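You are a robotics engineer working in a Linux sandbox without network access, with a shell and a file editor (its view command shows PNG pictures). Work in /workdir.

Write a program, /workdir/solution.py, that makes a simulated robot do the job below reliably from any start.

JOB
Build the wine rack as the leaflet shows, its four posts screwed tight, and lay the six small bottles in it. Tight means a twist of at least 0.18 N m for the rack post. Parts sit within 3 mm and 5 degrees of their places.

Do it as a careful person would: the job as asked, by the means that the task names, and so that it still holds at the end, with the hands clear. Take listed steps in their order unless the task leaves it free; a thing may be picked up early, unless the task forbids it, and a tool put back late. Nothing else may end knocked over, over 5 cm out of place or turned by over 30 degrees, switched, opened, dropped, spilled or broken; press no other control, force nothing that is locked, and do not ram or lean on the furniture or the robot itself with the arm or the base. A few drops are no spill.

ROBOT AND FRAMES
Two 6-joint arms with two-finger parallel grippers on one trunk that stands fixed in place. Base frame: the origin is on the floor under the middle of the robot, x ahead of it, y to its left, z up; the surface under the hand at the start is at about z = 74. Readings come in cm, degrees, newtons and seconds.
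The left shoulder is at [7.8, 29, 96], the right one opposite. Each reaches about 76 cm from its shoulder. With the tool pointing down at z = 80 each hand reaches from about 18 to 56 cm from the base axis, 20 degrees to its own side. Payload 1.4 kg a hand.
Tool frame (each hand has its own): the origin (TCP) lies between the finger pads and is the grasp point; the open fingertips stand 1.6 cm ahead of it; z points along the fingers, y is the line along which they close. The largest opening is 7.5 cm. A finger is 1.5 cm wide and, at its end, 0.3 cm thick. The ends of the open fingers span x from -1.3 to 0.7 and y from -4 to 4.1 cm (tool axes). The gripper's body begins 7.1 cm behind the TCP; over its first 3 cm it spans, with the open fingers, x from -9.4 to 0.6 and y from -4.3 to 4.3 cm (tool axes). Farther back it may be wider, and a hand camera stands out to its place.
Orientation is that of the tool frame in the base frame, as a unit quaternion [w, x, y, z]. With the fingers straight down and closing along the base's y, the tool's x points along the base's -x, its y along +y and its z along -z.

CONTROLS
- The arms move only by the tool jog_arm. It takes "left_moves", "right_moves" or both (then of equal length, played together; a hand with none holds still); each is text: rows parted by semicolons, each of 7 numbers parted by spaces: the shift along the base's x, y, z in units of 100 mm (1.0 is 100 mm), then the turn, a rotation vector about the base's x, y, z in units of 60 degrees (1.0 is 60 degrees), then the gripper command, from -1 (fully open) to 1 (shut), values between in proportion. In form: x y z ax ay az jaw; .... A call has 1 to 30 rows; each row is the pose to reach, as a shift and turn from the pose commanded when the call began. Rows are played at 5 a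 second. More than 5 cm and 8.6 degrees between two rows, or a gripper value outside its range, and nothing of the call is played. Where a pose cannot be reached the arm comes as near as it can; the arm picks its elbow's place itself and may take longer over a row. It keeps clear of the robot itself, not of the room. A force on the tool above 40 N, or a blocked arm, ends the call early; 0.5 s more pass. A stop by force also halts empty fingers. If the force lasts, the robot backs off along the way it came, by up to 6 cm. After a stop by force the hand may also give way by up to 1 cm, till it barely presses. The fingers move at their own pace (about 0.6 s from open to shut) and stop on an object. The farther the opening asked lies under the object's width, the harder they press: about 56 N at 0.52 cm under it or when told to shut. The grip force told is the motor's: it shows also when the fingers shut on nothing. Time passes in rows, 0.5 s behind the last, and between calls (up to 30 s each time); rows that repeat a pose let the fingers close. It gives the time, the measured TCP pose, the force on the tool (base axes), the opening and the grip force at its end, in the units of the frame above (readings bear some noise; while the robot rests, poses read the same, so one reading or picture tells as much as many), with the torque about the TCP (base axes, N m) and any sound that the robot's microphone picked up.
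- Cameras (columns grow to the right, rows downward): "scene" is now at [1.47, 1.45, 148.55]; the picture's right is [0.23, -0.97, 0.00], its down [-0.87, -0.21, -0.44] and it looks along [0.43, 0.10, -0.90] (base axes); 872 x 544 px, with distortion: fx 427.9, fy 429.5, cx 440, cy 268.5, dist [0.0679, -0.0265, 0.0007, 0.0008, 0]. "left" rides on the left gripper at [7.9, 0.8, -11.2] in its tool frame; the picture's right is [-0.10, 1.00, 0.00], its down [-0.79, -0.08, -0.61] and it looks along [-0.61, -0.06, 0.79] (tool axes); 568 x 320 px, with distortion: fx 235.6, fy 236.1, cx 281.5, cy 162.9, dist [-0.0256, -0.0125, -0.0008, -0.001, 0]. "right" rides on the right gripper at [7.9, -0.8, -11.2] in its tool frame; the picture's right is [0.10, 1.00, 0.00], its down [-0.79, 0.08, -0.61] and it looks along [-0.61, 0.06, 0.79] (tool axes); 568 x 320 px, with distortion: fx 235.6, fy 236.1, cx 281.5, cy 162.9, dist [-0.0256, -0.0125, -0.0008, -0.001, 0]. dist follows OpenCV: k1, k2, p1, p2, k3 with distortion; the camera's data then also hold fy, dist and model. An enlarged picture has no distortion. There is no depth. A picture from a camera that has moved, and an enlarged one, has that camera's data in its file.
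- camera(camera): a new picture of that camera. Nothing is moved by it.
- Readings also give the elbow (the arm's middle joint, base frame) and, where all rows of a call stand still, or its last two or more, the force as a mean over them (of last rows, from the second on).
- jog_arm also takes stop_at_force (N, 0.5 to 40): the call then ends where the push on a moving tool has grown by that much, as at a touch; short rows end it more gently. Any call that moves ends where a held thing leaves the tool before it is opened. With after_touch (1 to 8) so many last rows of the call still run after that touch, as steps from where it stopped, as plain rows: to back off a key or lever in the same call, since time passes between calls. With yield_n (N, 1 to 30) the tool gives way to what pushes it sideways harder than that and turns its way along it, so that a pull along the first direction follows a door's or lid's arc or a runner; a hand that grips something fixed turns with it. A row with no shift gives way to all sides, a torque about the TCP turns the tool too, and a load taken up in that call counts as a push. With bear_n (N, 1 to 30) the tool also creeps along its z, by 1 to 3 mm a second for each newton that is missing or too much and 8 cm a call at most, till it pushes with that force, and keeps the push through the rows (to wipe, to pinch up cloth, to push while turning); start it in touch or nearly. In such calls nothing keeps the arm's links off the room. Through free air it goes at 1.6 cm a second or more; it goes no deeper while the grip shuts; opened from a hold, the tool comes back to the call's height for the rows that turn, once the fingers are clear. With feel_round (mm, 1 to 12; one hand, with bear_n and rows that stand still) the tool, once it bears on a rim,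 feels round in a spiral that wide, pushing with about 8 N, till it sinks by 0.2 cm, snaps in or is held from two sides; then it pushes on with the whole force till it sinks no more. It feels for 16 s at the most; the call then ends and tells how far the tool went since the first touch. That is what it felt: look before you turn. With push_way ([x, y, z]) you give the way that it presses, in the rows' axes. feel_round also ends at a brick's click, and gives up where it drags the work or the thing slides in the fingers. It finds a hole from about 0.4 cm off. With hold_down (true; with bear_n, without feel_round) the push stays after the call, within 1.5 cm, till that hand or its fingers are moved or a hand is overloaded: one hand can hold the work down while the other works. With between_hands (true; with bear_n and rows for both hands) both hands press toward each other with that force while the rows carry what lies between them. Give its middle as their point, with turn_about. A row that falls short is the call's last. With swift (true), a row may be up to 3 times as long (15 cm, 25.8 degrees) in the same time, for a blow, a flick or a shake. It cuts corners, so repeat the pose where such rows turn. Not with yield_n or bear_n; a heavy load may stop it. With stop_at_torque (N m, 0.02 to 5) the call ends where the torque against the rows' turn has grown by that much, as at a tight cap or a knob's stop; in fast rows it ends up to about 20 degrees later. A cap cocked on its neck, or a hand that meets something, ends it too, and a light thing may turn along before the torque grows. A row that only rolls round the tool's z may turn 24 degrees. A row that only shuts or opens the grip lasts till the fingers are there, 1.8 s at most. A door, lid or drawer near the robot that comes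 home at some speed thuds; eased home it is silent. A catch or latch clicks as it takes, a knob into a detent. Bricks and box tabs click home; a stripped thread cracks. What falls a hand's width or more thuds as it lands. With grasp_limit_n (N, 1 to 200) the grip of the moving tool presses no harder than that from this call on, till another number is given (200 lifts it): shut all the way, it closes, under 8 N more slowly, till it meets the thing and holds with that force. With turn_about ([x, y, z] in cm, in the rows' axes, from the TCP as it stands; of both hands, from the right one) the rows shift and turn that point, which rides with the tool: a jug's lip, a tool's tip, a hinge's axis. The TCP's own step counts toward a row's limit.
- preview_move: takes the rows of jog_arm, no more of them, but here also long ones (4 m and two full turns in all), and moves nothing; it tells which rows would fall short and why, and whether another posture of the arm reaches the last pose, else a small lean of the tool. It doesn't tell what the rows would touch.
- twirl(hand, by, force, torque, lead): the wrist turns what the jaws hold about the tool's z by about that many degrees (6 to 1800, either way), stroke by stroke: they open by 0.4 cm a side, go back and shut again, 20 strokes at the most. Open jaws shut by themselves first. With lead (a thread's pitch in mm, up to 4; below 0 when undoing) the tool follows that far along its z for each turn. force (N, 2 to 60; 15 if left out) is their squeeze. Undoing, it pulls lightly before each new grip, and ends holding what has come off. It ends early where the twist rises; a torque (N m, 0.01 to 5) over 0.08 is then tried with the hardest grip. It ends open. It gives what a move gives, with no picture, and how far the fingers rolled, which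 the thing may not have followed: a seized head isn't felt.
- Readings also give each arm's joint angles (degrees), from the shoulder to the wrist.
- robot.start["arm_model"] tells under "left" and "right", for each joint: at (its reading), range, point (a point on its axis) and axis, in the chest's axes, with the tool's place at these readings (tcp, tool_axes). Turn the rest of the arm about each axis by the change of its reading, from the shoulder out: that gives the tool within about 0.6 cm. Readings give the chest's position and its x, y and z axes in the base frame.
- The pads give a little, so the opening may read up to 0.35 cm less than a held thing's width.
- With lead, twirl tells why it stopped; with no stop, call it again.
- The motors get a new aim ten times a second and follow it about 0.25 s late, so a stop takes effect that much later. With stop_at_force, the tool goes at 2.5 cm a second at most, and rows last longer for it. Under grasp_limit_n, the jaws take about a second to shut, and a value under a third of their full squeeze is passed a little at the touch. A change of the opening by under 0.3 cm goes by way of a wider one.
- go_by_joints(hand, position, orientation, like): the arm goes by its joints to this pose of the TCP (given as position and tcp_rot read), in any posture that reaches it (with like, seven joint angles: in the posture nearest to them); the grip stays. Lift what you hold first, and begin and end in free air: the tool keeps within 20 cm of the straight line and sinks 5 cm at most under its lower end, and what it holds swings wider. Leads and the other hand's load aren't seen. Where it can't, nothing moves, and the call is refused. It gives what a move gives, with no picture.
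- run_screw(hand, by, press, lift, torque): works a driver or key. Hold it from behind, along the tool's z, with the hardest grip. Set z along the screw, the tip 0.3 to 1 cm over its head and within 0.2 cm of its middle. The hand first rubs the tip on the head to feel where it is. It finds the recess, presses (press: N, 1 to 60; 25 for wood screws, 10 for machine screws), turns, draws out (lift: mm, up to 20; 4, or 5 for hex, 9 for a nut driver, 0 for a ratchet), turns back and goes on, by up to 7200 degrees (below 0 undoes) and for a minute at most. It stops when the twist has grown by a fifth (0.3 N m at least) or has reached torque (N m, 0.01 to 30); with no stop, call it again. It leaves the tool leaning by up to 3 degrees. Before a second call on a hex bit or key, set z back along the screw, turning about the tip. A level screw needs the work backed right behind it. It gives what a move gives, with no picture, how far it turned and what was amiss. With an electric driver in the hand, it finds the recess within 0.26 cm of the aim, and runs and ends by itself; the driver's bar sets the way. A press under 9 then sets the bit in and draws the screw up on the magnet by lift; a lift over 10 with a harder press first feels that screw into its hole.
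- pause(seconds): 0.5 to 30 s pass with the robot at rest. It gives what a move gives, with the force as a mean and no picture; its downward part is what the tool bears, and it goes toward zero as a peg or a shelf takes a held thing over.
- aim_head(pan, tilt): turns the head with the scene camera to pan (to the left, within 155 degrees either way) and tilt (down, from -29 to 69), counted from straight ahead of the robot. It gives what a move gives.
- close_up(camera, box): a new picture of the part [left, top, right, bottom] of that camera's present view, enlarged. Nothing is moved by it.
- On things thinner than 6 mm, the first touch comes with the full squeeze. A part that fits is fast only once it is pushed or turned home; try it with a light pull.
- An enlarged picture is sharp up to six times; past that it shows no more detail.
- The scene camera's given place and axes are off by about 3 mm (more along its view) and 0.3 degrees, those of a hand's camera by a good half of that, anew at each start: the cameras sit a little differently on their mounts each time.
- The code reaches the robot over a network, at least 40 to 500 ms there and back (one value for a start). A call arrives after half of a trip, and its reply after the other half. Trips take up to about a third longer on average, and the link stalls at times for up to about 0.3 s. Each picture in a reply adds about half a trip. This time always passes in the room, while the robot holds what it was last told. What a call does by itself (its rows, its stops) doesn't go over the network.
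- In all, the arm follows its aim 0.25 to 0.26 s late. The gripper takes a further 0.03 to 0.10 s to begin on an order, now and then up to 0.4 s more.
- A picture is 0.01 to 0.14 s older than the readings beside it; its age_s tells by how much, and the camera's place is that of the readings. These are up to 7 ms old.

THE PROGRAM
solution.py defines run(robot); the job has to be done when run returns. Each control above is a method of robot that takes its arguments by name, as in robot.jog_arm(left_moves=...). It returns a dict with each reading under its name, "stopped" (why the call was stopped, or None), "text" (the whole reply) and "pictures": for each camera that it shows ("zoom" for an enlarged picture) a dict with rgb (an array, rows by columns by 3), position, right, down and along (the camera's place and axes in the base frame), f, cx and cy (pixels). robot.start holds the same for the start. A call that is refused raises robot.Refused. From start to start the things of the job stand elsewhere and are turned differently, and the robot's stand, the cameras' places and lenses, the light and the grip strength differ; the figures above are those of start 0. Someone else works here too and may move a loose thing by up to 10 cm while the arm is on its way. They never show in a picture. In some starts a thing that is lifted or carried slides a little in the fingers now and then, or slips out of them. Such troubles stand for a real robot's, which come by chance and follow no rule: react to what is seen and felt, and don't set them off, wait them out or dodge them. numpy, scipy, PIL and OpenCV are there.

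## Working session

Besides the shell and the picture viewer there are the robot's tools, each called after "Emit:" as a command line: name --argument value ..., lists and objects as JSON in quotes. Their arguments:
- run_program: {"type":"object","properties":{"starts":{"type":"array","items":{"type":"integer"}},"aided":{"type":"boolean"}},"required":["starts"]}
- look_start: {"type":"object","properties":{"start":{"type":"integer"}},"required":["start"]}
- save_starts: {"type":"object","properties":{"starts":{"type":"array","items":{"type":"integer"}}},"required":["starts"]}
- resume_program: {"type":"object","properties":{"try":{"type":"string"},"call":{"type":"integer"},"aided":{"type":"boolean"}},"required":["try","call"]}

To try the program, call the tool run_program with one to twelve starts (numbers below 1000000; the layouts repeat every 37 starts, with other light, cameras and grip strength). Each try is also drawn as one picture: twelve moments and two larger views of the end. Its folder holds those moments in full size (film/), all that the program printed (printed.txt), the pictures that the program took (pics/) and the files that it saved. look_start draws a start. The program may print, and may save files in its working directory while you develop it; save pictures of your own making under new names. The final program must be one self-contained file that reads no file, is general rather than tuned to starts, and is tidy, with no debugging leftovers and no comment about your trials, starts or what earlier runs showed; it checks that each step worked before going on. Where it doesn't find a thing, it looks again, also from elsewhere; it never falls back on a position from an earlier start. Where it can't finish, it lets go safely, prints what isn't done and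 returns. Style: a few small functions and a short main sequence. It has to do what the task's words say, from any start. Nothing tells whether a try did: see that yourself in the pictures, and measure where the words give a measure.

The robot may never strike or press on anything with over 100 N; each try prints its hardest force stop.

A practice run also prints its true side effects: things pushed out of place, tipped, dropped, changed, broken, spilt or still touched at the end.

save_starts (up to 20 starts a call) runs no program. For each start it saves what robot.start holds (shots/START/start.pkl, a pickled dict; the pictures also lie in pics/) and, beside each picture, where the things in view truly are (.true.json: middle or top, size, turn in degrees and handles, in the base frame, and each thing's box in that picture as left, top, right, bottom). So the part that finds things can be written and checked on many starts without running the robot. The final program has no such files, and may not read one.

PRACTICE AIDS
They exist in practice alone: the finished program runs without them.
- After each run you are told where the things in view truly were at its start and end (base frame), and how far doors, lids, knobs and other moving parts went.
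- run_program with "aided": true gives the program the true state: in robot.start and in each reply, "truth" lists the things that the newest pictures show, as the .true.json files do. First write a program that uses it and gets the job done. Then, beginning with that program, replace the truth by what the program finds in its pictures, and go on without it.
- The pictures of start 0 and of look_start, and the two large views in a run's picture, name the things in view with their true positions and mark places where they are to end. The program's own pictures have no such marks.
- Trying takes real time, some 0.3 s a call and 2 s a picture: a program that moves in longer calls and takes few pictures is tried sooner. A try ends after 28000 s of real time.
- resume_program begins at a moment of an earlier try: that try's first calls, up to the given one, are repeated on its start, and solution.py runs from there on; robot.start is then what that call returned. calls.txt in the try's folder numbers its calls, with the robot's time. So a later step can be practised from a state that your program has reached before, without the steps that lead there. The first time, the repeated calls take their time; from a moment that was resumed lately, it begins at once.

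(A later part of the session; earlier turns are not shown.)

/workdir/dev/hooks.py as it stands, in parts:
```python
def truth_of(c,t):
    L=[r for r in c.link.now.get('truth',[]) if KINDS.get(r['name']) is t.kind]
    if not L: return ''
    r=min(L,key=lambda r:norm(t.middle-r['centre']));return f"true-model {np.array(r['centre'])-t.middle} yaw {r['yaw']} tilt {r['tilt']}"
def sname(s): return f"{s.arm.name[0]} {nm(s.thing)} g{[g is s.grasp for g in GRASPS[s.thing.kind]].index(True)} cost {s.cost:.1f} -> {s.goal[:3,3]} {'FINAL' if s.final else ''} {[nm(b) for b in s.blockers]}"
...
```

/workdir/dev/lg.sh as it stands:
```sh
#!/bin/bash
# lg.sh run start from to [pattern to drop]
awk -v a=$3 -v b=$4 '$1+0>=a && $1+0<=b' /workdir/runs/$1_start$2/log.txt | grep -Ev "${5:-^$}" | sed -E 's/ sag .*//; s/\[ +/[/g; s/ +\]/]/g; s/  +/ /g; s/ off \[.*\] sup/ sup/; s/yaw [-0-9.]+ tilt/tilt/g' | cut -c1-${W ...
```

View /workdir/runs/019_start12/film.png

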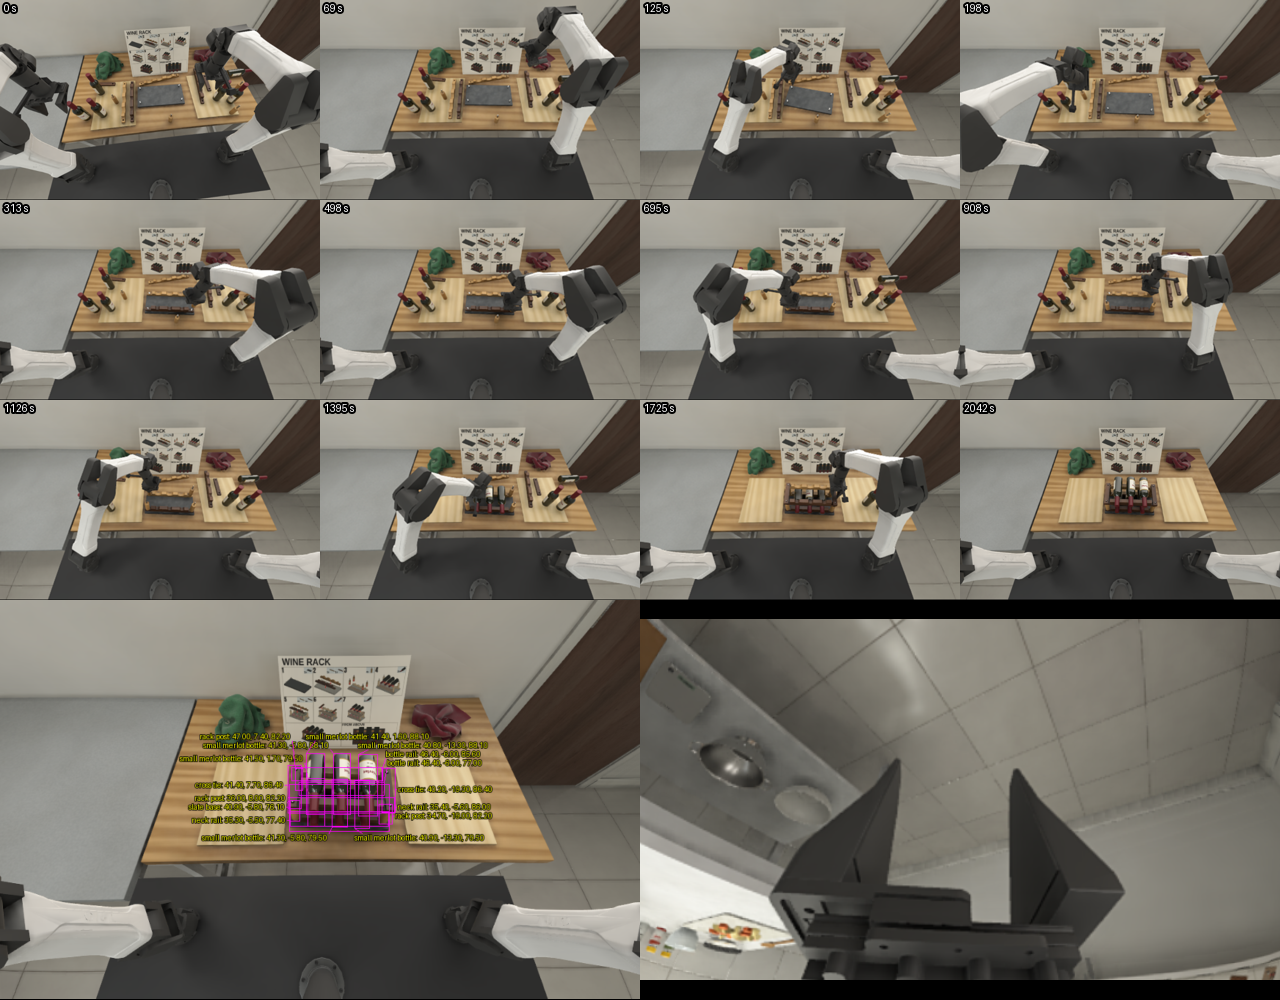

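```bash
cd /workdir; dev/lg.sh 019 12 516 3000 "move|look|track|>>|shut|None J6|picked|miss \[.* [2-5]\.[0-9]+\] true" | sed 's/| base true-model/|/; s/true-model/tm/; s/stopped in.*measured one/STOP/' | head -120
```

```text
 521.0 stroke STOP J6 -75.0 43.0 z 82.84 [-0.06, 0.1, -0.07] [1.4, 0.2, -0.1]
 527.3 FINISH post(35,-19,82.2) miss [-0. 0. 0. -0. 0. -0.] tm [-0.4 -0.47 0.04] tilt 0 | [-0.46 -0.52 -0.1] tilt 0
 527.3 PICK call 228 l post(29,-9,79.0) g0 cost 0.9 -> [36.49 8.46 77.2] FINAL [] tm [-0.42 -0.29 -0.05] tilt 0
 578.5 watch miss [-0.11 -0.13 0.98 -0.08 -0.15 0.98] tm [-0.46 -0.43 0.01] tilt 1 | [-0.43 -0.5 -0.09] tilt 0
 585.4 wiggle 0.1 [-0.11 0.07 1.44 0.08 -0.21 -0.05] [-1.7, 1.5, 7.0]
 585.4 watch miss [-0.08 -0.1 1. -0.06 -0.11 1.] tm [-0.49 -0.4 0.01] tilt 1 | [-0.43 -0.49 -0.08] tilt 0
 592.2 wiggle 0.3 [0.04 0.03 1.05 -0.1 -0.43 0.04] [-0.5, 2.6, 0.8]
 592.2 watch miss [0.02 0.03 0.42 -0.03 0.06 0.42] tm [-0.38 -0.42 -0.03] tilt 0 | [-0.4 -0.5 -0.08] tilt 0
 729.2 stroke STOP J6 80.0 -39.0 z 82.46 [0.06, -0.04, -0.13] [0.8, -0.5, 0.2]
 761.0 stroke STOP J6 81.0 71.0 z 82.74 [0.2, 0.07, -0.25] [-0.6, 2.4, 1.6]
 795.5 stroke STOP J6 79.0 -61.0 z 82.8 [-0.03, 0.1, -0.1] [1.2, -1.1, 1.0]
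 815.8 stroke STOP J6 80.0 -22.0 z 82.2 [-0.06, 0.33, -0.37] [1.9, 0.5, 0.4]
 821.9 FINISH post(36,8,82.2) miss [-0. 0. 0. -0. 0. 0.] tm [-0.21 -0.42 -0.02] tilt 0 | [-0.34 -0.52 -0.11] tilt 0
 821.9 PICK call 336 r post(46,-57,79.0) g0 cost 0.7 -> [46.21 -18.98 77.24] FINAL [] tm [-11.78 38.03 3.15] tilt 0
 861.9 resync right [-0.2 -2.83 1.98 -0.58 -0.22 1.1]
 870.5 watch miss [0.1 0.06 0.51 0.05 0.02 0.51] tm [-11.5 0.08 -0.57] tilt 0 | [-0.36 -0.52 -0.1] tilt 0
 1002.7 stroke STOP J6 -73.0 -20.0 z 82.53 [-0.06, -0.07, -0.28] [-0.3, 0.6, 0.8]
 1034.0 stroke STOP J6 -74.0 -48.0 z 82.53 [0.05, 0.04, -0.29] [-0.8, 0.6, 0.9]
 1043.9 stroke STOP J6 -74.0 -49.0 z 82.56 [0.05, 0.03, -0.23] [-1.7, 0.0, 1.6]
 1049.9 FINISH post(46,-19,82.3) miss [0. 0. 0. 0. 0. 0.] tm [-11.45 0.01 -0.06] tilt 0 | [-0.37 -0.53 -0.11] tilt 0
 1049.9 PICK call 421 l post(45,24,79.8) g0 cost 0.9 -> [47.34 7.98 77.26] FINAL [] tm [-0.23 -0.45 -0.05] tilt 0
 1096.3 watch miss [0.08 -0.05 0.44 0.02 -0.11 0.44] tm [-0.24 -0.41 -0.11] tilt 0 | [-0.49 -0.49 -0.1] tilt 0
 1138.5 stroke STOP J6 72.0 58.0 z 82.41 [0.23, 0.31, -0.13] [-2.8, 2.6, 0.2]
 1242.5 stroke STOP J6 72.0 -10.0 z 82.6 [0.07, -0.13, -0.23] [0.0, 0.9, -0.4]
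 1253.4 stroke STOP J6 72.0 56.0 z 82.63 [0.02, -0.07, -0.14] [-0.1, 0.5, 0.3]
 1259.6 FINISH post(47,8,82.3) miss [-0. -0. 0. -0. -0. 0.] tm [-0.31 -0.53 -0.11] tilt 0 | [-0.49 -0.48 -0.1] tilt 0
 1259.6 PICK call 503 l bottle(37,42,83.2) g4 cost 1.5 -> [50.89 -5.72 79.54] FINAL [] tm [-0.13 -0.44 -0.05] tilt 0
 1299.3 watch miss [0.02 -0.6 1.23 -0.07 -0.6 1.61] tm [-0.33 -0.46 -0.08] tilt 90 | [-0.48 -0.51 -0.12] tilt 0
 1308.1 watch miss [0.03 -0.02 0.07 -0.07 -0.02 0.17] tm [-0.31 -0.49 -0.05] tilt 91 | [-0.48 -0.48 -0.12] tilt 0
 1314.3 FINISH bottle(42,-5,79.5) miss [-0.07 0.04 -0.2 -0.07 0.05 0.12] tm [-0.38 -0.52 -0.02] tilt 90 | [-0.48 -0.47 -0.12] tilt 0
 1314.3 PICK call 533 l bottle(37,32,84.0) g2 cost 3.7 -> [50.56 -13.22 79.57] FINAL [] tm [-0.2 -0.41 -0.05] tilt 0
 1346.2 watch miss [0.14 -0.43 1.44 0.08 -0.42 1.68] tm [-0.32 -0.44 -0.05] tilt 90 | [-0.44 -0.53 -0.16] tilt 0
 1352.4 watch miss [-0. -0.11 0.05 -0.05 -0.11 0.13] tm [-0.3 -0.51 -0.14] tilt 90 | [-0.47 -0.48 -0.14] tilt 0
 1358.9 FINISH bottle(41,-13,79.7) miss [-0.02 -0.16 -0.09 -0.06 -0.16 0.24] tm [-0.23 -0.53 -0.16] tilt 90 | [-0.45 -0.49 -0.15] tilt 0
 1358.9 PICK call 558 l bottle(54,35,84.0) g2 cost 3.8 -> [51.16 1.77 79.6] FINAL [] tm [-0.2 -0.51 -0.05] tilt 0
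 1395.0 watch miss [-0.29 -0.37 1.32 -0.29 -0.37 1.67] tm [-0.34 -0.47 -0.11] tilt 89 | [-0.45 -0.49 -0.15] tilt 0
 1401.3 watch miss [-0.04 -0.08 0.06 -0.04 -0.08 0.1] tm [-0.29 -0.53 -0.07] tilt 91 | [-0.39 -0.52 -0.16] tilt 0
 1407.8 FINISH bottle(42,2,79.6) miss [-0.01 -0.19 -0.12 -0.01 -0.19 0.17] tm [-0.19 -0.51 -0.13] tilt 90 | [-0.41 -0.52 -0.16] tilt 0
 1407.8 PICK call 587 l bottle rail(61,-6,75.4) g5 cost 4.1 -> [46.68 -5.53 84.27] FINAL [] tm [-0.37 -0.51 -0.] tilt 0
 1438.2 watch miss [-0.02 -0.03 4.69 -0.02 -0.01 4.7] tm [-0.27 -0.33 0.03] tilt 0 | [-0.43 -0.55 -0.16] tilt 0
 1445.8 watch miss [0.07 0.04 0.24 0.07 0.07 0.36] tm [-0.34 -0.43 0.05] tilt 1 | [-0.42 -0.53 -0.14] tilt 0
 1452.6 wiggle 0.1 [0.04 -0.09 0.9 -0.39 -0.44 -0.05] [-1.2, 0.0, 0.6]
 1452.6 watch miss [0.1 0.06 -0.06 0.1 -0. -0.05] tm [-0.41 -0.41 -0.] tilt 1 | [-0.43 -0.52 -0.14] tilt 0
 1458.6 FINISH bottle rail(47,-6,85.7) miss [0. 0. 0. 0. 0. 0.] tm [-0.16 -0.41 -0.06] tilt 0 | [-0.28 -0.46 -0.16] tilt 0
 1458.6 PICK call 618 r neck rail(53,-33,76.7) g1 cost 1.1 -> [35.57 -5.17 84.25] FINAL [] tm [-0.53 -0.45 -0.05] tilt 0
 1472.5 resync left [-0.19 -1.59 1.33 0.79 0.62 -0.02]
 1518.7 watch miss [0.16 0.04 0.17 0.16 -0.08 0.02] tm [-0.15 -0.32 -0.16] tilt 0 | [-0.33 -0.45 -0.15] tilt 0
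 1525.1 FINISH neck rail(36,-5,86.1) miss [-0. 0. 0. 0. 0. 0.] tm [-0.17 -0.42 -0.05] tilt 0 | [-0.35 -0.39 -0.15] tilt 0
 1525.1 PICK call 653 l cross tie(60,33,75.4) g1 cost 3.1 -> [41.69 8.06 85.89] FINAL [] tm [-0.17 -0.54 0.] tilt 0
 1573.4 watch miss [-0.02 0.01 0.42 0.04 0.01 0.37] tm [-0.16 -0.37 -0.32] tilt 8 | [-0.29 -0.44 -0.16] tilt 0
 1580.9 wiggle 0.1 [0.05 -0. 1.32 -0.94 -0.78 -0.09] [0.1, 0.2, 4.4]
 1580.9 watch miss [-0.01 0.02 0.33 0.05 0.02 0.15] tm [-0.17 -0.36 -0.25] tilt 7 | [-0.29 -0.43 -0.16] tilt 0
 1588.3 wiggle 0.3 [-0.02 0.02 1.13 -0.58 -0.33 -0.21] [2.5, -1.3, 3.9]
 1588.3 watch miss [-0.01 0.03 0.27 0.03 0.03 0.16] tm [-0.17 -0.37 -0.23] tilt 6 | [-0.19 -0.43 -0.16] tilt 0
 1595.8 wiggle 0.6 [0.07 0.01 1.13 -0.77 -0.93 -0.18] [-0.7, 0.3, 3.0]
 1595.8 watch miss [-0.01 0.02 0.25 0.12 0.02 0.07] tm [-0.16 -0.34 -0.16] tilt 4 | [-0.18 -0.43 -0.16] tilt 0
 1603.4 wiggle 0.9 [0.07 -0.02 1.09 -0.13 -1.03 -0.17] [-1.6, -0.5, 4.9]
 1614.3 watch miss [-0.01 -0.02 0.06 0.03 -0.02 -0.01] tm [-0.21 -0.38 -0.04] tilt 3 | [-0.18 -0.44 -0.16] tilt 0
 1621.0 FINISH cross tie(42,8,86.5) miss [-0. 0. 0. -0. 0. 0.] tm [-0.23 -0.39 -0.11] tilt 0 | [-0.18 -0.44 -0.16] tilt 0
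 1621.0 PICK call 696 r cross tie(54,-39,75.4) g6 cost 5.5 -> [40.48 -18.88 85.81] FINAL [] tm [-0.57 -0.45 0.] tilt 0
 1661.5 resync right [1.21 -0.95 -2.66 1.91 0.32 4.86]
 1672.0 watch miss [0.12 -0.04 0.21 0.14 -0.04 0.41] tm [-0.39 -0.35 -0.14] tilt 8 | [-0.24 -0.48 -0.16] tilt 0
 1679.5 wiggle 0.1 [-0.03 -0.11 1.2 -0.52 -0.86 -0.46] [-1.6, -0.5, 5.5]
 1679.5 watch miss [0.1 -0.04 0.19 0.13 -0.04 0.39] tm [-0.39 -0.36 -0.22] tilt 8 | [-0.23 -0.48 -0.16] tilt 0
 1687.0 wiggle 0.3 [-0.11 -0.17 1.16 -0.45 -0.55 -0.3] [-1.8, -0.3, 6.2]
 1687.0 watch miss [0.1 -0.11 0.28 0.13 -0.11 0.11] tm [-0.35 -0.37 -0.11] tilt 7 | [-0.24 -0.49 -0.16] tilt 0
 1694.5 wiggle 0.6 [-0.03 0. 1.21 0.07 -0.32 0.15] [0.9, 0.2, 5.7]
 1694.5 watch miss [0.08 -0.09 0.28 0.12 -0.09 0.39] tm [-0.36 -0.37 -0.26] tilt 6 | [-0.22 -0.49 -0.16] tilt 0
 1701.8 wiggle 0.9 [-0.1 -0.11 1.26 -0.29 -0.44 -0.19] [-0.2, 0.9, 7.4]
 1710.2 watch miss [0.07 -0.14 0.21 0.09 -0.15 0.34] tm [-0.3 -0.4 -0.21] tilt 4 | [-0.24 -0.49 -0.16] tilt 0
 1717.7 wiggle 0.1 [-0.19 -0.08 1.14 -0.01 -0.59 -0.08] [-1.4, 0.0, 2.8]
 1717.7 watch miss [0.05 -0.04 0.05 0.09 -0.05 0.27] tm [-0.4 -0.42 -0.08] tilt 4 | [-0.24 -0.5 -0.15] tilt 0
 1725.1 wiggle 0.3 [-0.01 -0.01 1.07 0.02 -0.91 -0.09] [0.0, 0.3, 4.1]
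 1725.1 watch miss [0.06 0.01 0.06 0.08 0.01 0.29] tm [-0.36 -0.42 -0.09] tilt 4 | [-0.24 -0.51 -0.16] tilt 0
 1732.6 wiggle 0.6 [0. -0.03 1.08 -0.14 -0.89 -0.02] [-0.2, 0.0, 4.1]
 1732.6 watch miss [0.07 0.05 0.08 0.09 0.05 0.31] tm [-0.39 -0.4 -0.11] tilt 4 | [-0.24 -0.51 -0.16] tilt 0
 1740.2 wiggle 0.9 [-0.03 -0.03 1.05 -0.25 -0.84 0.12] [-1.0, -0.8, 3.5]
 1749.0 watch miss [0.04 -0.1 0.1 0.04 -0.1 -0.01] tm [-0.37 -0.44 0.03] tilt 3 | [-0.24 -0.49 -0.16] tilt 0
 1755.6 FINISH cross tie(41,-19,86.5) miss [0. 0. -0. 0. 0. -0.] tm [-0.43 -0.49 -0.06] tilt 0 | [-0.24 -0.49 -0.17] tilt 0
 1755.6 PICK call 753 r bottle(41,-42,84.0) g0 cost 2.0 -> [50.73 -5.67 88.19] FINAL [] tm [-0.64 -0.34 -0.05] tilt 0
 1783.1 resync right [0.28 -2.37 -0.06 -4.03 0.13 0.73]
 1788.9 watch miss [0.28 -0.51 0.33 0.27 -0.51 0.39] tm [-0.26 -0.46 -0.13] tilt 90 | [-0.22 -0.52 -0.16] tilt 0
 1798.3 watch miss [-0.03 -0.19 -0.04 0.08 -0.19 0.03] tm [-0.29 -0.47 -0.06] tilt 90 | [-0.21 -0.52 -0.15] tilt 0
 1801.4 watch miss [0.23 -0.44 0.68 0.27 -0.43 1.06] tm [-0.24 -0.46 -0.07] tilt 89 | [-0.21 -0.52 -0.15] tilt 0
 1809.8 watch miss [-0.1 0.18 0.25 -0.07 0.18 0.11] tm [-0.28 -0.48 -0.11] tilt 91 | [-0.21 -0.51 -0.15] tilt 0
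 1817.0 TROUBLE call 790 the bottle does not sit in its place
 1817.0 FINISH bottle(42,-5,88.1) miss [0.06 0.3 -0.18 0.06 0.31 0.05] tm [-0.36 -0.48 -0.02] tilt 90 | [-0.18 -0.54 -0.16] tilt 0
 1817.0 RECOVER call 790
 1828.1 resync right [-0.14 1. -1.21 1.12 -0.82 -0.84]
 1830.5 PICK call 800 r bottle(42,-5,88.1) g4 cost 2.6 -> [50.82 -5.78 88.14] FINAL [] tm [-0.39 -0.32 0.01] tilt 90
 1867.5 watch miss [0.12 -0.42 1.13 0.01 -0.41 1.42] tm [-0.38 -0.54 -0.18] tilt 89 | [-0.27 -0.41 -0.17] tilt 0
 1874.1 watch miss [0.03 0.05 0.03 0.01 0.05 0.1] tm [-0.34 -0.48 -0.14] tilt 90 | [-0.28 -0.41 -0.17] tilt 0
 1880.7 FINISH bottle(42,-5,88.1) miss [0.02 0.21 -0.19 -0.02 0.21 -0.05] tm [-0.5 -0.41 0.04] tilt 90 | [-0.28 -0.41 -0.17] tilt 0
 1880.7 PICK call 826 r bottle(38,-50,84.0) g4 cost 2.7 -> [50.56 -13.22 88.15] FINAL [] tm [-0.7 -0.3 -0.] tilt 0
 1914.6 watch miss [-0.04 -0.33 1.57 -0.06 -0.33 1.88] tm [-0.38 -0.48 -0.13] tilt 90 | [-0.29 -0.4 -0.15] tilt 0
 1920.3 watch miss [-0.06 -0.15 0.14 0. -0.15 0.1] tm [-0.34 -0.43 -0.17] tilt 90 | [-0.27 -0.4 -0.15] tilt 0
 1927.0 FINISH bottle(41,-13,88.2) miss [-0. -0.08 -0.07 -0.03 -0.08 0.09] tm [-0.42 -0.43 -0.1] tilt 90 | [-0.29 -0.4 -0.15] tilt 0
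 1927.0 PICK call 851 r bottle(60,-65,76.5) g10 cost 12.6 -> [34.15 -51.91 77.3] [] tm [-0.56 -0.63 -0.23] tilt 91
 1964.7 resync right [-0.25 1.03 0.03 3.97 -3.03 0.9]
 1980.6 PICK call 881 r bottle(36,-43,77.4) g4 cost 2.6 -> [51.13 1.74 88.11] FINAL [] tm [-0.62 -0.52 -0.33] tilt 91
 2014.1 watch miss [0.26 -0.32 1.58 0.22 -0.32 1.73] tm [-0.37 -0.52 -0.07] tilt 90 | [-0.29 -0.39 -0.14] tilt 0
 2022.1 watch miss [0.1 -0.17 0.04 0.07 -0.17 0.08] tm [-0.32 -0.47 -0.05] tilt 90 | [-0.3 -0.39 -0.13] tilt 0
 2028.7 FINISH bottle(42,2,87.9) miss [-0.09 0. -0.22 0. 0. -0.14] tm [-0.5 -0.57 0.18] tilt 90 | [-0.31 -0.4 -0.13] tilt 0
```

```bash
cd /workdir; for s in 5 0 9; do echo == $s; grep -n -B7 -m2 TROUBLE runs/019_start$s/log.txt | sed -E 's/ sag .*//; s/\[ +/[/g; s/ +\]/]/g; s/  +/ /g; s/ off \[.*\] sup/ sup/' | cut -c1-220; done
```

```text
== 5
524- 974.6 stroke stopped in row 20 (left hand): the torque grew by the amount asked; the commanded pose is now the measured one J6 74.0 -42.0 z 82.5 [-0.02, 0.19, -0.08] [2.7, -0.9, -1.7]
525- 981.3 move l 18 [43.1 0.74 82.53] err [-0.33 -0.05 0.07 -0.01 -0.31 0.34] dq [0.35 -0.87 1.42 -0.63 0.23 0.7]
526- 982.3 move l 1 [43.38 0.82 82.35] err [-0.04 0.03 -0.11 0.02 0.24 0.92] dq [-0.05 0.23 -0.18 0.37 -0.07 0.9]
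527- 985.0 shut 2.45
528- 992.4 >> 419 jog_arm ['stopped in row 24 (left hand): the held thing left the tool; the commanded pose is now the measured one']
529- 992.4 stroke stopped in row 24 (left hand): the held thing left the tool; the commanded pose is now the measured one J6 74.0 -75.0 z 82.66 [-0.03, 0.07, -0.03] [1.7, -2.0, 0.0]
530- 993.1 >> 420 jog_arm ['stopped in row 1 (left hand): the held thing left the tool; the commanded pose is now the measured one']
531: 993.1 TROUBLE call 420 the left arm was stopped: stopped in row 1 (left hand): the held thing left the tool; the commanded pose is now the measured one
--
568- 1037.0 track 240 post(43,1,83.7) 1 [0.02 0.14 -0.03 1.92 -1.68 -0.22] 0.86 57
569- 1037.0 picked 2.42 grip [-0.05 0.05 0.01 0.55 -2.36 0.09]
570- 1039.2 move r 1 [43.24 0.83 84.74] err [-0.27 -0.16 -2.57 -2.4 1. -0.83] dq [0.45 2.66 0.93 -1.47 1.35 1.14]
571- 1039.2 resync right [-0.03 -1.34 -2.64 3.34 -2.12 -1.93]
572- 1041.1 move r 1 [43.41 0.97 84.02] err [-0.1 -0.02 -3.29 -2.23 0.89 0.37] dq [0.45 3.36 1.23 -2.47 1.15 -0.06]
573- 1041.1 look r 241 ok moved [0.1 0.12 -0.17 0.04 -0.07 0.4] sup 0.60 791
574- 1041.1 track 242 base(38,-13,76.1) 5 [0. 0. 0. 0. 0. 0.] 0.30 254
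575: 1041.1 TROUBLE call 451 the base is not where it was
== 0
660- 1281.8 move r 6 [38.74 -23.54 81.97] err [-0.32 -0.13 -0.41 -0.25 1.07 -0.1] dq [-0.1 0.67 0.05 0.38 -0. -0.]
661- 1281.8 look r 265 ok moved [-0.06 -0.02 -0.19 0.06 0.22 0.05] sup 0.86 883
662- 1281.8 track 266 bottle rail(35,-24,80.3) 1 [0.11 -0.29 -0.37 -0.89 -2.94 -0.2] 0.99 72
663- 1281.8 picked 1.93 grip [0.22 -0.29 0.42 0.91 -2.93 -0.23]
664- 1287.5 move r 5 [45.58 6.8 91.79] err [-0.39 0.06 -0.17 -0.3 0.55 0.43] dq [0.28 -0.01 0.34 0.33 -0.17 -0.12]
665- 1287.5 look r 267 FAILED moved [0. 0. 0. 0. 0. 0.] sup 0.27 536
666- 1287.5 track 268 base(41,2,76.2) 10 [0. 0. 0. 0. 0. 0.] 0.48 311
667: 1287.5 TROUBLE call 546 the base is not where it was
668- 1287.5 RECOVER call 546
669: 1287.5 TROUBLE call 546 out of the right arm's reach
== 9
307- 525.4 watch miss [0.18 0.1 2.38 0.17 0.39 2.92] true-model [0.53 -0.37 -0.28] yaw -80.0 tilt 2 | base true-model [0.51 -0.43 -0.22] yaw 99.0 tilt 0
308- 532.2 wiggle 0.6 [0.28 -0.11 3.57 -1.24 0.99 0.72] [1.1, 0.6, 11.9]
309- 532.2 look l 137 ok moved [-0. 0.02 0. 0. -0.03 -0.01] sup 0.95 224
310- 532.2 track 138 base(38,3,76.3) 2 [-0. -0.01 0.01 -0. -0.03 0.01] 0.95 203
311- 532.2 track 139 neck rail(33,2,80.2) 1 [-0.02 -0. 0.01 0.06 0.08 -0.08] 0.98 96
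312- 532.2 watch miss [0.16 0.11 2.46 0.15 0.41 2.92] true-model [0.54 -0.37 -0.33] yaw -80.0 tilt 1 | base true-model [0.51 -0.53 -0.23] yaw 99.0 tilt 0
313- 539.0 wiggle 0.9 [0.19 -0.1 3.48 -1.26 1.11 0.88] [-1.6, 4.2, 13.7]
314: 540.2 TROUBLE call 247 out of the left arm's reach
315- 540.2 RECOVER call 247
316: 540.2 TROUBLE call 247 out of the left arm's reach
```

```bash
cd /workdir; ls; wc -l src/*.py dev/*.py; cat src/a_geometry.py src/b_shapes.py
```

```text
dev
pics
runs
shots
solution.py
src
start0
   128 src/a_geometry.py
   198 src/b_shapes.py
   203 src/c_vision.py
   148 src/d_find.py
   229 src/e_arm.py
   224 src/f_cell.py
   194 src/g_plan.py
   232 src/h_handle.py
    77 src/i_base.py
    84 src/j_job.py
     9 dev/ev.py
    44 dev/hooks.py
    59 dev/kin.py
    24 dev/kin0.py
    89 dev/lab.py
    39 dev/layouts.py
    24 dev/meas.py
    11 dev/show.py
     8 dev/sv.py
    17 dev/t1.py
    14 dev/t2.py
    14 dev/t3.py
    18 dev/t4.py
    23 dev/t5.py
    30 dev/t6.py
    15 dev/t7.py
    24 dev/t8.py
    15 dev/t9.py
   184 dev/vis.py
    55 dev/xl.py
  2433 total
"""Builds the wine rack and lays the six bottles in it. Lengths are in cm, angles in degrees."""
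import copy
import functools
import itertools
from typing import NamedTuple

import cv2
import numpy as np
from scipy import ndimage
from scipy.spatial.transform import Rotation

inv, norm = np.linalg.inv, np.linalg.norm
RNG = np.random.default_rng(0)
TABLE = 74.0
UP = np.array([0.0, 0.0, 1.0])
TWIST_UNITS = np.array([1, 1, 1, *np.radians([1, 1, 1])])


class Trouble(Exception):
    """A step did not work as planned."""


# ---------------------------------------------------------------- poses (4 x 4, or stacks of them)

def unit(v):
    return v / np.maximum(norm(v, axis=-1, keepdims=True), 1e-12)


def shift(x=0.0, y=0.0, z=0.0):
    p = np.stack(np.broadcast_arrays(x, y, z), -1)
    T = np.tile(np.eye(4), p.shape[:-1] + (1, 1))
    T[..., :3, 3] = p
    return T


def turn(axis, degrees):
    a = np.radians(degrees)
    i, j = {'x': (1, 2), 'y': (2, 0), 'z': (0, 1)}[axis]
    T = np.tile(np.eye(4), np.shape(a) + (1, 1))
    T[..., i, i] = T[..., j, j] = np.cos(a)
    T[..., j, i], T[..., i, j] = np.sin(a), -np.sin(a)
    return T


def apply(T, P):
    """Any array of points under one pose, or a list of points under each of many poses."""
    if T.ndim == 2:
        return (P.reshape(-1, 3) @ T[:3, :3].T + T[:3, 3]).reshape(P.shape)
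    return np.swapaxes((T[..., :3, :].reshape(-1, 4) @ np.c_[P, np.ones(len(P))].T).reshape(*T.shape[:-2], 3, len(P)), -1, -2)


def twist(x, centre):
    """The motion that shifts centre by x[:3] and turns about it by the rotation vector x[3:] (radians)."""
    T = shift(*(centre + x[..., :3]).T)
    T[..., :3, :3] = Rotation.from_rotvec(x[..., 3:]).as_matrix()
    return T @ shift(*-centre)


def between(A, B):
    """The twist about A's origin that takes pose A to pose B."""
    R = B[..., :3, :3] @ np.swapaxes(A[..., :3, :3], -1, -2)
    return np.concatenate([B[..., :3, 3] - A[..., :3, 3], Rotation.from_matrix(R).as_rotvec()], -1)


def apart(A, B):
    d = between(A, B)
    return norm(d[..., :3], axis=-1), np.degrees(norm(d[..., 3:], axis=-1))


def straight(A, B, step=1.0, angle=3.0):
    """Poses from A (left out) to B."""
    cm, deg = apart(A, B)
    n = int(max(cm / step, deg / angle)) + 1
    return twist(np.outer(np.arange(1, n + 1) / n, between(A, B)), A[:3, 3]) @ A


def heading(v):
    return np.degrees(np.arctan2(v[..., 1], v[..., 0]))


def spread(cm, deg):
    """Covariance of a twist from its standard deviations."""
    return np.diag((np.r_[np.broadcast_to(cm, 3), np.broadcast_to(deg, 3)] * TWIST_UNITS) ** 2)


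# ---------------------------------------------------------------- the arms' kinematics

SIDE = {'left': 1, 'right': -1}
LOWEST = np.array([-148, -88, 2, -88, 2, -118.0])
HIGHEST = np.array([173, 118, 175, 88, 178, 118.0])
UPPER_ARM, FOREARM, WRIST, TOOL = 26.4, (24.5, 0, 6), 7.4, np.array([4.4, 0, 16.63])


def links(side, q):
    """Frames of shoulder, elbow, forearm's end, wrist and tool."""
    q = np.moveaxis(q, -1, 0)
    shoulder = shift(6, 30 * side, 96) @ turn('z', -side * q[0]) @ shift(2) @ turn('y', q[1])
    elbow = shoulder @ shift(z=UPPER_ARM) @ turn('y', q[2] - 90)
    knuckle = elbow @ shift(*FOREARM) @ turn('y', q[3])
    wrist = knuckle @ shift(WRIST)
    tool = wrist @ turn('z', side * (q[4] - 90)) @ turn('x', -side * q[5]) @ turn('y', 90) @ shift(*TOOL)
    return shoulder, elbow, knuckle, wrist, tool


def forward(side, q):
    return links(side, q)[-1]


def inverse(side, T):
    """Joint angles for tool poses, and how many cm farther the arm could stretch (below 0: out of reach)."""
    w = T[..., :3, 3] - T[..., :3, :3] @ TOOL - [6, 30 * side, 96]
    M = turn('z', -heading(w)) @ T @ turn('y', -90)
    pitch = np.arctan2(-M[..., 2, 0], M[..., 0, 0])
    r = np.hypot(w[..., 0], w[..., 1]) - WRIST * np.cos(pitch) - 2
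    z = w[..., 2] + WRIST * np.sin(pitch)
    d, fore = np.hypot(r, z), norm(FOREARM)
    bend = np.arccos(np.clip((d * d - UPPER_ARM ** 2 - fore ** 2) / (2 * UPPER_ARM * fore), -1, 1))
    q2 = np.arctan2(r, z) - np.arctan2(fore * np.sin(bend), UPPER_ARM + fore * np.cos(bend))
    q3 = bend + np.arctan2(FOREARM[2], FOREARM[0])
    q = np.degrees(np.stack([-side * np.radians(heading(w)), q2, q3, pitch - q2 - q3 + np.pi / 2,
                             side * np.arcsin(np.clip(M[..., 1, 0], -1, 1)) + np.pi / 2,
                             side * np.arctan2(M[..., 1, 2], M[..., 1, 1])], -1))
    return q, UPPER_ARM + fore - d


def jacobian(side, q):
    """Twist of the tool for one degree of each joint."""
    return between(forward(side, q), forward(side, q + 0.01 * np.eye(6))).T * 100


# ---------------------------------------------------------------- shapes: distance, edges and balls that fill them

def along(corners, step):
    """Points and their directions along a polyline."""
    points, ways = [], []
    corners = np.array(corners, float)
    for a, b in zip(corners[:-1], corners[1:]):
        n = max(1, round(norm(b - a) / step))
        points += [a + (b - a) * (k + 0.5) / n for k in range(n)]
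        ways += [unit(b - a)] * n
    return np.array(points), np.array(ways)


def ring(centre, radius, n):
    a = (np.arange(n) + 0.5) * 2 * np.pi / n
    return np.c_[np.cos(a), np.sin(a), 0 * a] * radius + centre, np.c_[-np.sin(a), np.cos(a), 0 * a]


def joined(lines):
    return tuple(map(np.vstack, zip(*lines)))


class Section:
    """Signed distance from a plane outline."""
    CELL, PAD = 0.04, 9

    def __init__(self, outline):
        outline = np.array(outline, float)
        self.low = outline.min(0) - self.PAD
        inside = np.zeros(((outline.max(0) + self.PAD - self.low) / self.CELL).astype(int)[::-1], np.uint8)
        cv2.fillPoly(inside, [np.round((outline - self.low) / self.CELL).astype(np.int32)], 1)
        self.table = (ndimage.distance_transform_edt(1 - inside) - ndimage.distance_transform_edt(inside) + 0.5).astype(np.float32) * self.CELL

    def __call__(self, a, b):
        i = np.clip(((b - self.low[1]) / self.CELL + 0.5).astype(int), 0, self.table.shape[0] - 1)
        j = np.clip(((a - self.low[0]) / self.CELL + 0.5).astype(int), 0, self.table.shape[1] - 1)
        return self.table[i, j]


class Bar:
    """A bar along x with a hole at each end; top is the outline of its upper side for x >= 0."""

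    def __init__(self, top, width, hole):
        top = [(-x, z) for x, z in top[::-1] if x > 0] + list(top)
        outline = np.array([(top[0][0], 0)] + top + [(top[-1][0], 0)], float)
        self.half, self.section = width / 2, Section(outline)
        lines = [along([(x, y, z) for x, z in [*outline, outline[0]]], 0.5) for y in (-self.half, self.half)]
        for a, b, c in zip(np.roll(outline, 1, 0), outline, np.roll(outline, -1, 0)):
            if unit(b - a) @ unit(c - b) < 0.8:
                lines.append(along([(b[0], -self.half, b[1]), (b[0], self.half, b[1])], 0.35))
        self.lines = joined(lines + [ring((x, 0, z), 0.465, 16) for x in (-hole, hole) for z in (top[0][1], 0)])

    def dist(self, P):
        a, b = self.section(P[..., 0], P[..., 2]), np.abs(P[..., 1]) - self.half
        return np.where((a > 0) & (b > 0), np.hypot(a, b), np.maximum(a, b))

    def edges(self, eye):
        return self.lines


class Lathe:
    """A turned shape about z; side and rims are (radius, height)."""

    def __init__(self, side, rims, step, at=(0, 0, 0)):
        self.at, self.section = np.array(at, float), Section([(-r, z) for r, z in side[::-1]] + side)
        points, ways = along(side, step)
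        self.side = np.c_[points, ways][ways[:, 1] > 0.3]
        self.rims = joined([ring((0, 0, z), r, max(10, int(6.3 * r / step))) for r, z in rims])

    def dist(self, P):
        P = P - self.at
        return self.section(np.hypot(P[..., 0], P[..., 1]), P[..., 2])

    def edges(self, eye):
        eye = eye - self.at
        r, z, dr, dz = self.side.T
        c = (r + dr / dz * (eye[2] - z)) / (np.hypot(*eye[:2]) + 1e-9)
        seen = np.abs(c) < 0.97
        r, z, dr, dz = np.tile(self.side[seen].T, 2)
        a = np.arctan2(eye[1], eye[0]) + np.r_[np.arccos(c[seen]), -np.arccos(c[seen])]
        outline = np.c_[r * np.cos(a), r * np.sin(a), z], np.c_[dr * np.cos(a), dr * np.sin(a), dz]
        P, D = joined([outline, self.rims])
        return P + self.at, D


class Slab:
    """A box with rounded edges that stands on z = 0."""

    def __init__(self, size, radius):
        self.half, self.radius, self.mid = np.array(size) / 2 - radius, radius, UP * size[2] / 2
        x, y, z = self.half
        self.lines = joined([along([(x, y, h), (-x, y, h), (-x, -y, h), (x, -y, h), (x, y, h)], 0.7) for h in (-z, z)])
        self.out = np.sign(self.lines[0]) * np.isclose(np.abs(self.lines[0]), self.half)

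    def dist(self, P):
        d = np.abs(P - self.mid) - self.half
        return norm(np.maximum(d, 0), axis=-1) + np.minimum(d.max(-1), 0) - self.radius

    def edges(self, eye):
        P, D = self.lines[0] + self.mid, self.lines[1]
        n = unit(np.cross(D, eye - P))
        n *= np.sign((n * self.out).sum(1))[:, None]
        seen = (n * self.out >= 0).all(1)
        return (P + self.radius * n)[seen], D[seen]


class Kind:
    """What all things of one sort share.

    balls: rows of x, y, z and radius that fill it. paint: for each colour, points that show it.
    rests: the poses in which it may be found on a level surface. count: how many there are."""

    def __init__(self, name, size, shapes, balls=(), paint=None, rests=(np.eye(4),), count=1):
        self.name, self.size, self.shapes, self.balls = name, np.array(size, float), shapes, np.array(balls, float)
        self.paint, self.rests, self.count = paint, rests, count
        self.round = isinstance(shapes[0], Lathe)
        self.middle = UP * size[2] / 2
        self.ends = grid(0, 0, (0, 0.8 * size[2])) if self.round else grid((1.5 - size[0] / 2, size[0] / 2 - 1.5), 0, 0)
        self.symmetries = turn('z', np.arange(0, 360, 15 if self.round else 180))


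def grid(*axes):
    return np.array(list(itertools.product(*map(np.atleast_1d, axes))), float)


def toppled(axis, width, height):
    return shift(z=width / 2) @ turn(axis, -90) @ shift(z=-height / 2)


def rail_kind(name, colour, height, notch):
    radius = np.hypot(notch, 4 - height)
    a = np.linspace(-1, 1, 9) * np.arcsin(notch / radius)
    arc = np.c_[radius * np.sin(a), 4 - radius * np.cos(a)]
    top = [*arc[4:], *(arc + [7.5, 0]), (11.5, height), (11.5, TAB), (15, TAB)]
    balls = np.r_[grid(np.linspace(-14.2, 14.2, 21), 0, 0.9, 1.1), grid(np.linspace(-10.6, 10.6, 15), 0, height - 1, 1.2)]
    return Kind(name, (30, 2, height), [Bar(top, 2, 13.5)], balls, {colour: grid(np.linspace(-12, 12, 9), 0, 1)},
                (np.eye(4), toppled('x', 2, height)), 2)


SLAB, TAB, POST_BODY, STUD_TOP, BOTTLE_AXIS, BOTTLE_SHIFT = 1.5, 1.6, 7.0, 4.2, 3.9, 9.62
STUDS = grid((-13.5, 13.5), (-5.5, 5.5), 0)
STUD_SHAPE = [(0.38, SLAB), (0.38, 2.7), (0.4, 2.7), (0.4, 3.9), (0.28, STUD_TOP)], [(0.28, STUD_TOP)], 0.3
STUD = Kind('stud', (0.8, 0.8, STUD_TOP), [Lathe(*STUD_SHAPE)])
BASE = Kind('base', (31, 15.6, STUD_TOP), [Slab((31, 15.6, SLAB), 0.2), *(Lathe(*STUD_SHAPE, at) for at in STUDS)],
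            grid(np.linspace(-14.5, 14.5, 17), np.linspace(-6.8, 6.8, 9), 0.75, 1), {'slate': grid((-12, -4, 4, 12), (-5, 0, 5), SLAB)})
BOTTLE_RAIL, NECK_RAIL = rail_kind('bottle rail', 'oak', 2.8, 2.31), rail_kind('neck rail', 'walnut', 3.7, 1.32)
TIE = Kind('cross tie', (14, 2.4, 1.2), [Bar([(7, 1.2)], 2.4, 5.5)], grid(np.linspace(-6.4, 6.4, 11), (-0.6, 0.6), 0.6, 0.7),
           {'walnut': grid((-4, -2, 0, 2, 4), 0, 0.7), 'wood': grid((-6, 0, 6), (-2.3, 2.3), 0.6)}, (np.eye(4), toppled('x', 2.4, 1.2)), 2)
POST = Kind('post', (2.6, 2.6, 10.1), [Lathe([(1.285, 0), (1.285, POST_BODY), (0.39, POST_BODY), (0.39, 9.6), (0.2, 10.1)],
                                             [(1.285, 0), (1.285, POST_BODY), (0.2, 10.1)], 0.4)],
            np.r_[grid(0, 0, np.linspace(1.1, 6, 5), 1.35), grid(0, 0, (7.8, 8.7, 9.6), 0.5)],
            {'steel': grid(0, 0, (9, 9.3, 9.6)), 'oak': grid(0, 0, (1, 2.5, 4, 5.5))}, (np.eye(4), toppled('y', 2.6, 10.1)), 4)
BOTTLE = Kind('bottle', (5, 5, 18.5), [Lathe([(2.5, 0), (2.5, 10.6), (2.3, 11.5), (1.7, 12.3), (1.22, 13), (1.22, 18.5)],
                                             [(2.5, 0.15), (1.22, 13), (1.22, 18.5)], 0.6)],
              [*grid(0, 0, np.linspace(2.4, 10, 6), 2.55), *grid(0, 0, np.linspace(13, 17.5, 4), 1.3),
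               *np.c_[ring(UP * 0.9, 1.6, 8)[0], np.full(8, 0.9)]],
              {'glass': grid(0, 0, (1, 3, 5, 7, 9, 10.5)), 'red': grid(0, 0, (15, 16, 17, 18))}, (np.eye(4), toppled('y', 5, 18.5)), 6)
BOARD = Kind('board', (34, 26, 0.8), [Slab((34, 26, 0.8), 0.15)], paint={'birch': grid((-12, -4, 4, 12), (-10, -3, 3, 10), 0.8)}, count=2)
LEAFLET = Kind('leaflet', (29.7, 42, 0.4), [Slab((29.7, 42, 0.4), 0.05)], grid(np.linspace(-12.5, 12.5, 8), np.linspace(-18, 18, 11), 0, 2.8),
               {'paper': grid((-13.4, -9.4, -4.4), (-19, -12, 0, 19), 0.4), 'oak': grid(-16.1, (-19, -8, 8, 19), 0.4)},
               [turn('y', -a) @ shift(14.85) for a in (62, 69)])
LOOSE = (BOTTLE, NECK_RAIL, BOTTLE_RAIL, TIE, POST)


class Thing:
    def __init__(self, kind, T):
        self.kind, self.T = kind, T

    @property
    def middle(self):
        return apply(self.T, self.kind.middle)

    @property
    def balls(self):
        return apply(self.T, self.kind.balls[:, :3]), self.kind.balls[:, 3]

    def dist(self, P, horizon=8.0):
        """Signed distance of points from the thing, at most horizon."""
        P = apply(inv(self.T), P)
        box = np.abs(P - self.kind.middle) - self.kind.size / 2
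        near = np.maximum(np.maximum(box[..., 0], box[..., 1]), box[..., 2]) < horizon
        d = np.full(near.shape, horizon)
        if near.any():
            d[near] = np.minimum(np.min([shape.dist(P[near]) for shape in self.kind.shapes], 0), horizon)
        return d

    def edges(self, eye, others=()):
        """Points and directions of the edges that show from eye, in the thing's own frame."""
        P, D = joined([shape.edges(apply(inv(self.T), eye)) for shape in self.kind.shapes])
        W = apply(self.T, P)
        rays = W[:, None] + unit(eye - W)[:, None] * np.geomspace(0.25, 22, 26)[:, None]
        seen = self.dist(rays, 0.1).min(1) > -0.045
        for other in others:
            if other is not self and norm(other.middle - self.middle) < 14 + (norm(other.kind.size) + norm(self.kind.size)) / 2:
                seen[seen] = other.dist(rays[seen], 0.1).min(1) > -0.02
        return P[seen], D[seen]
```

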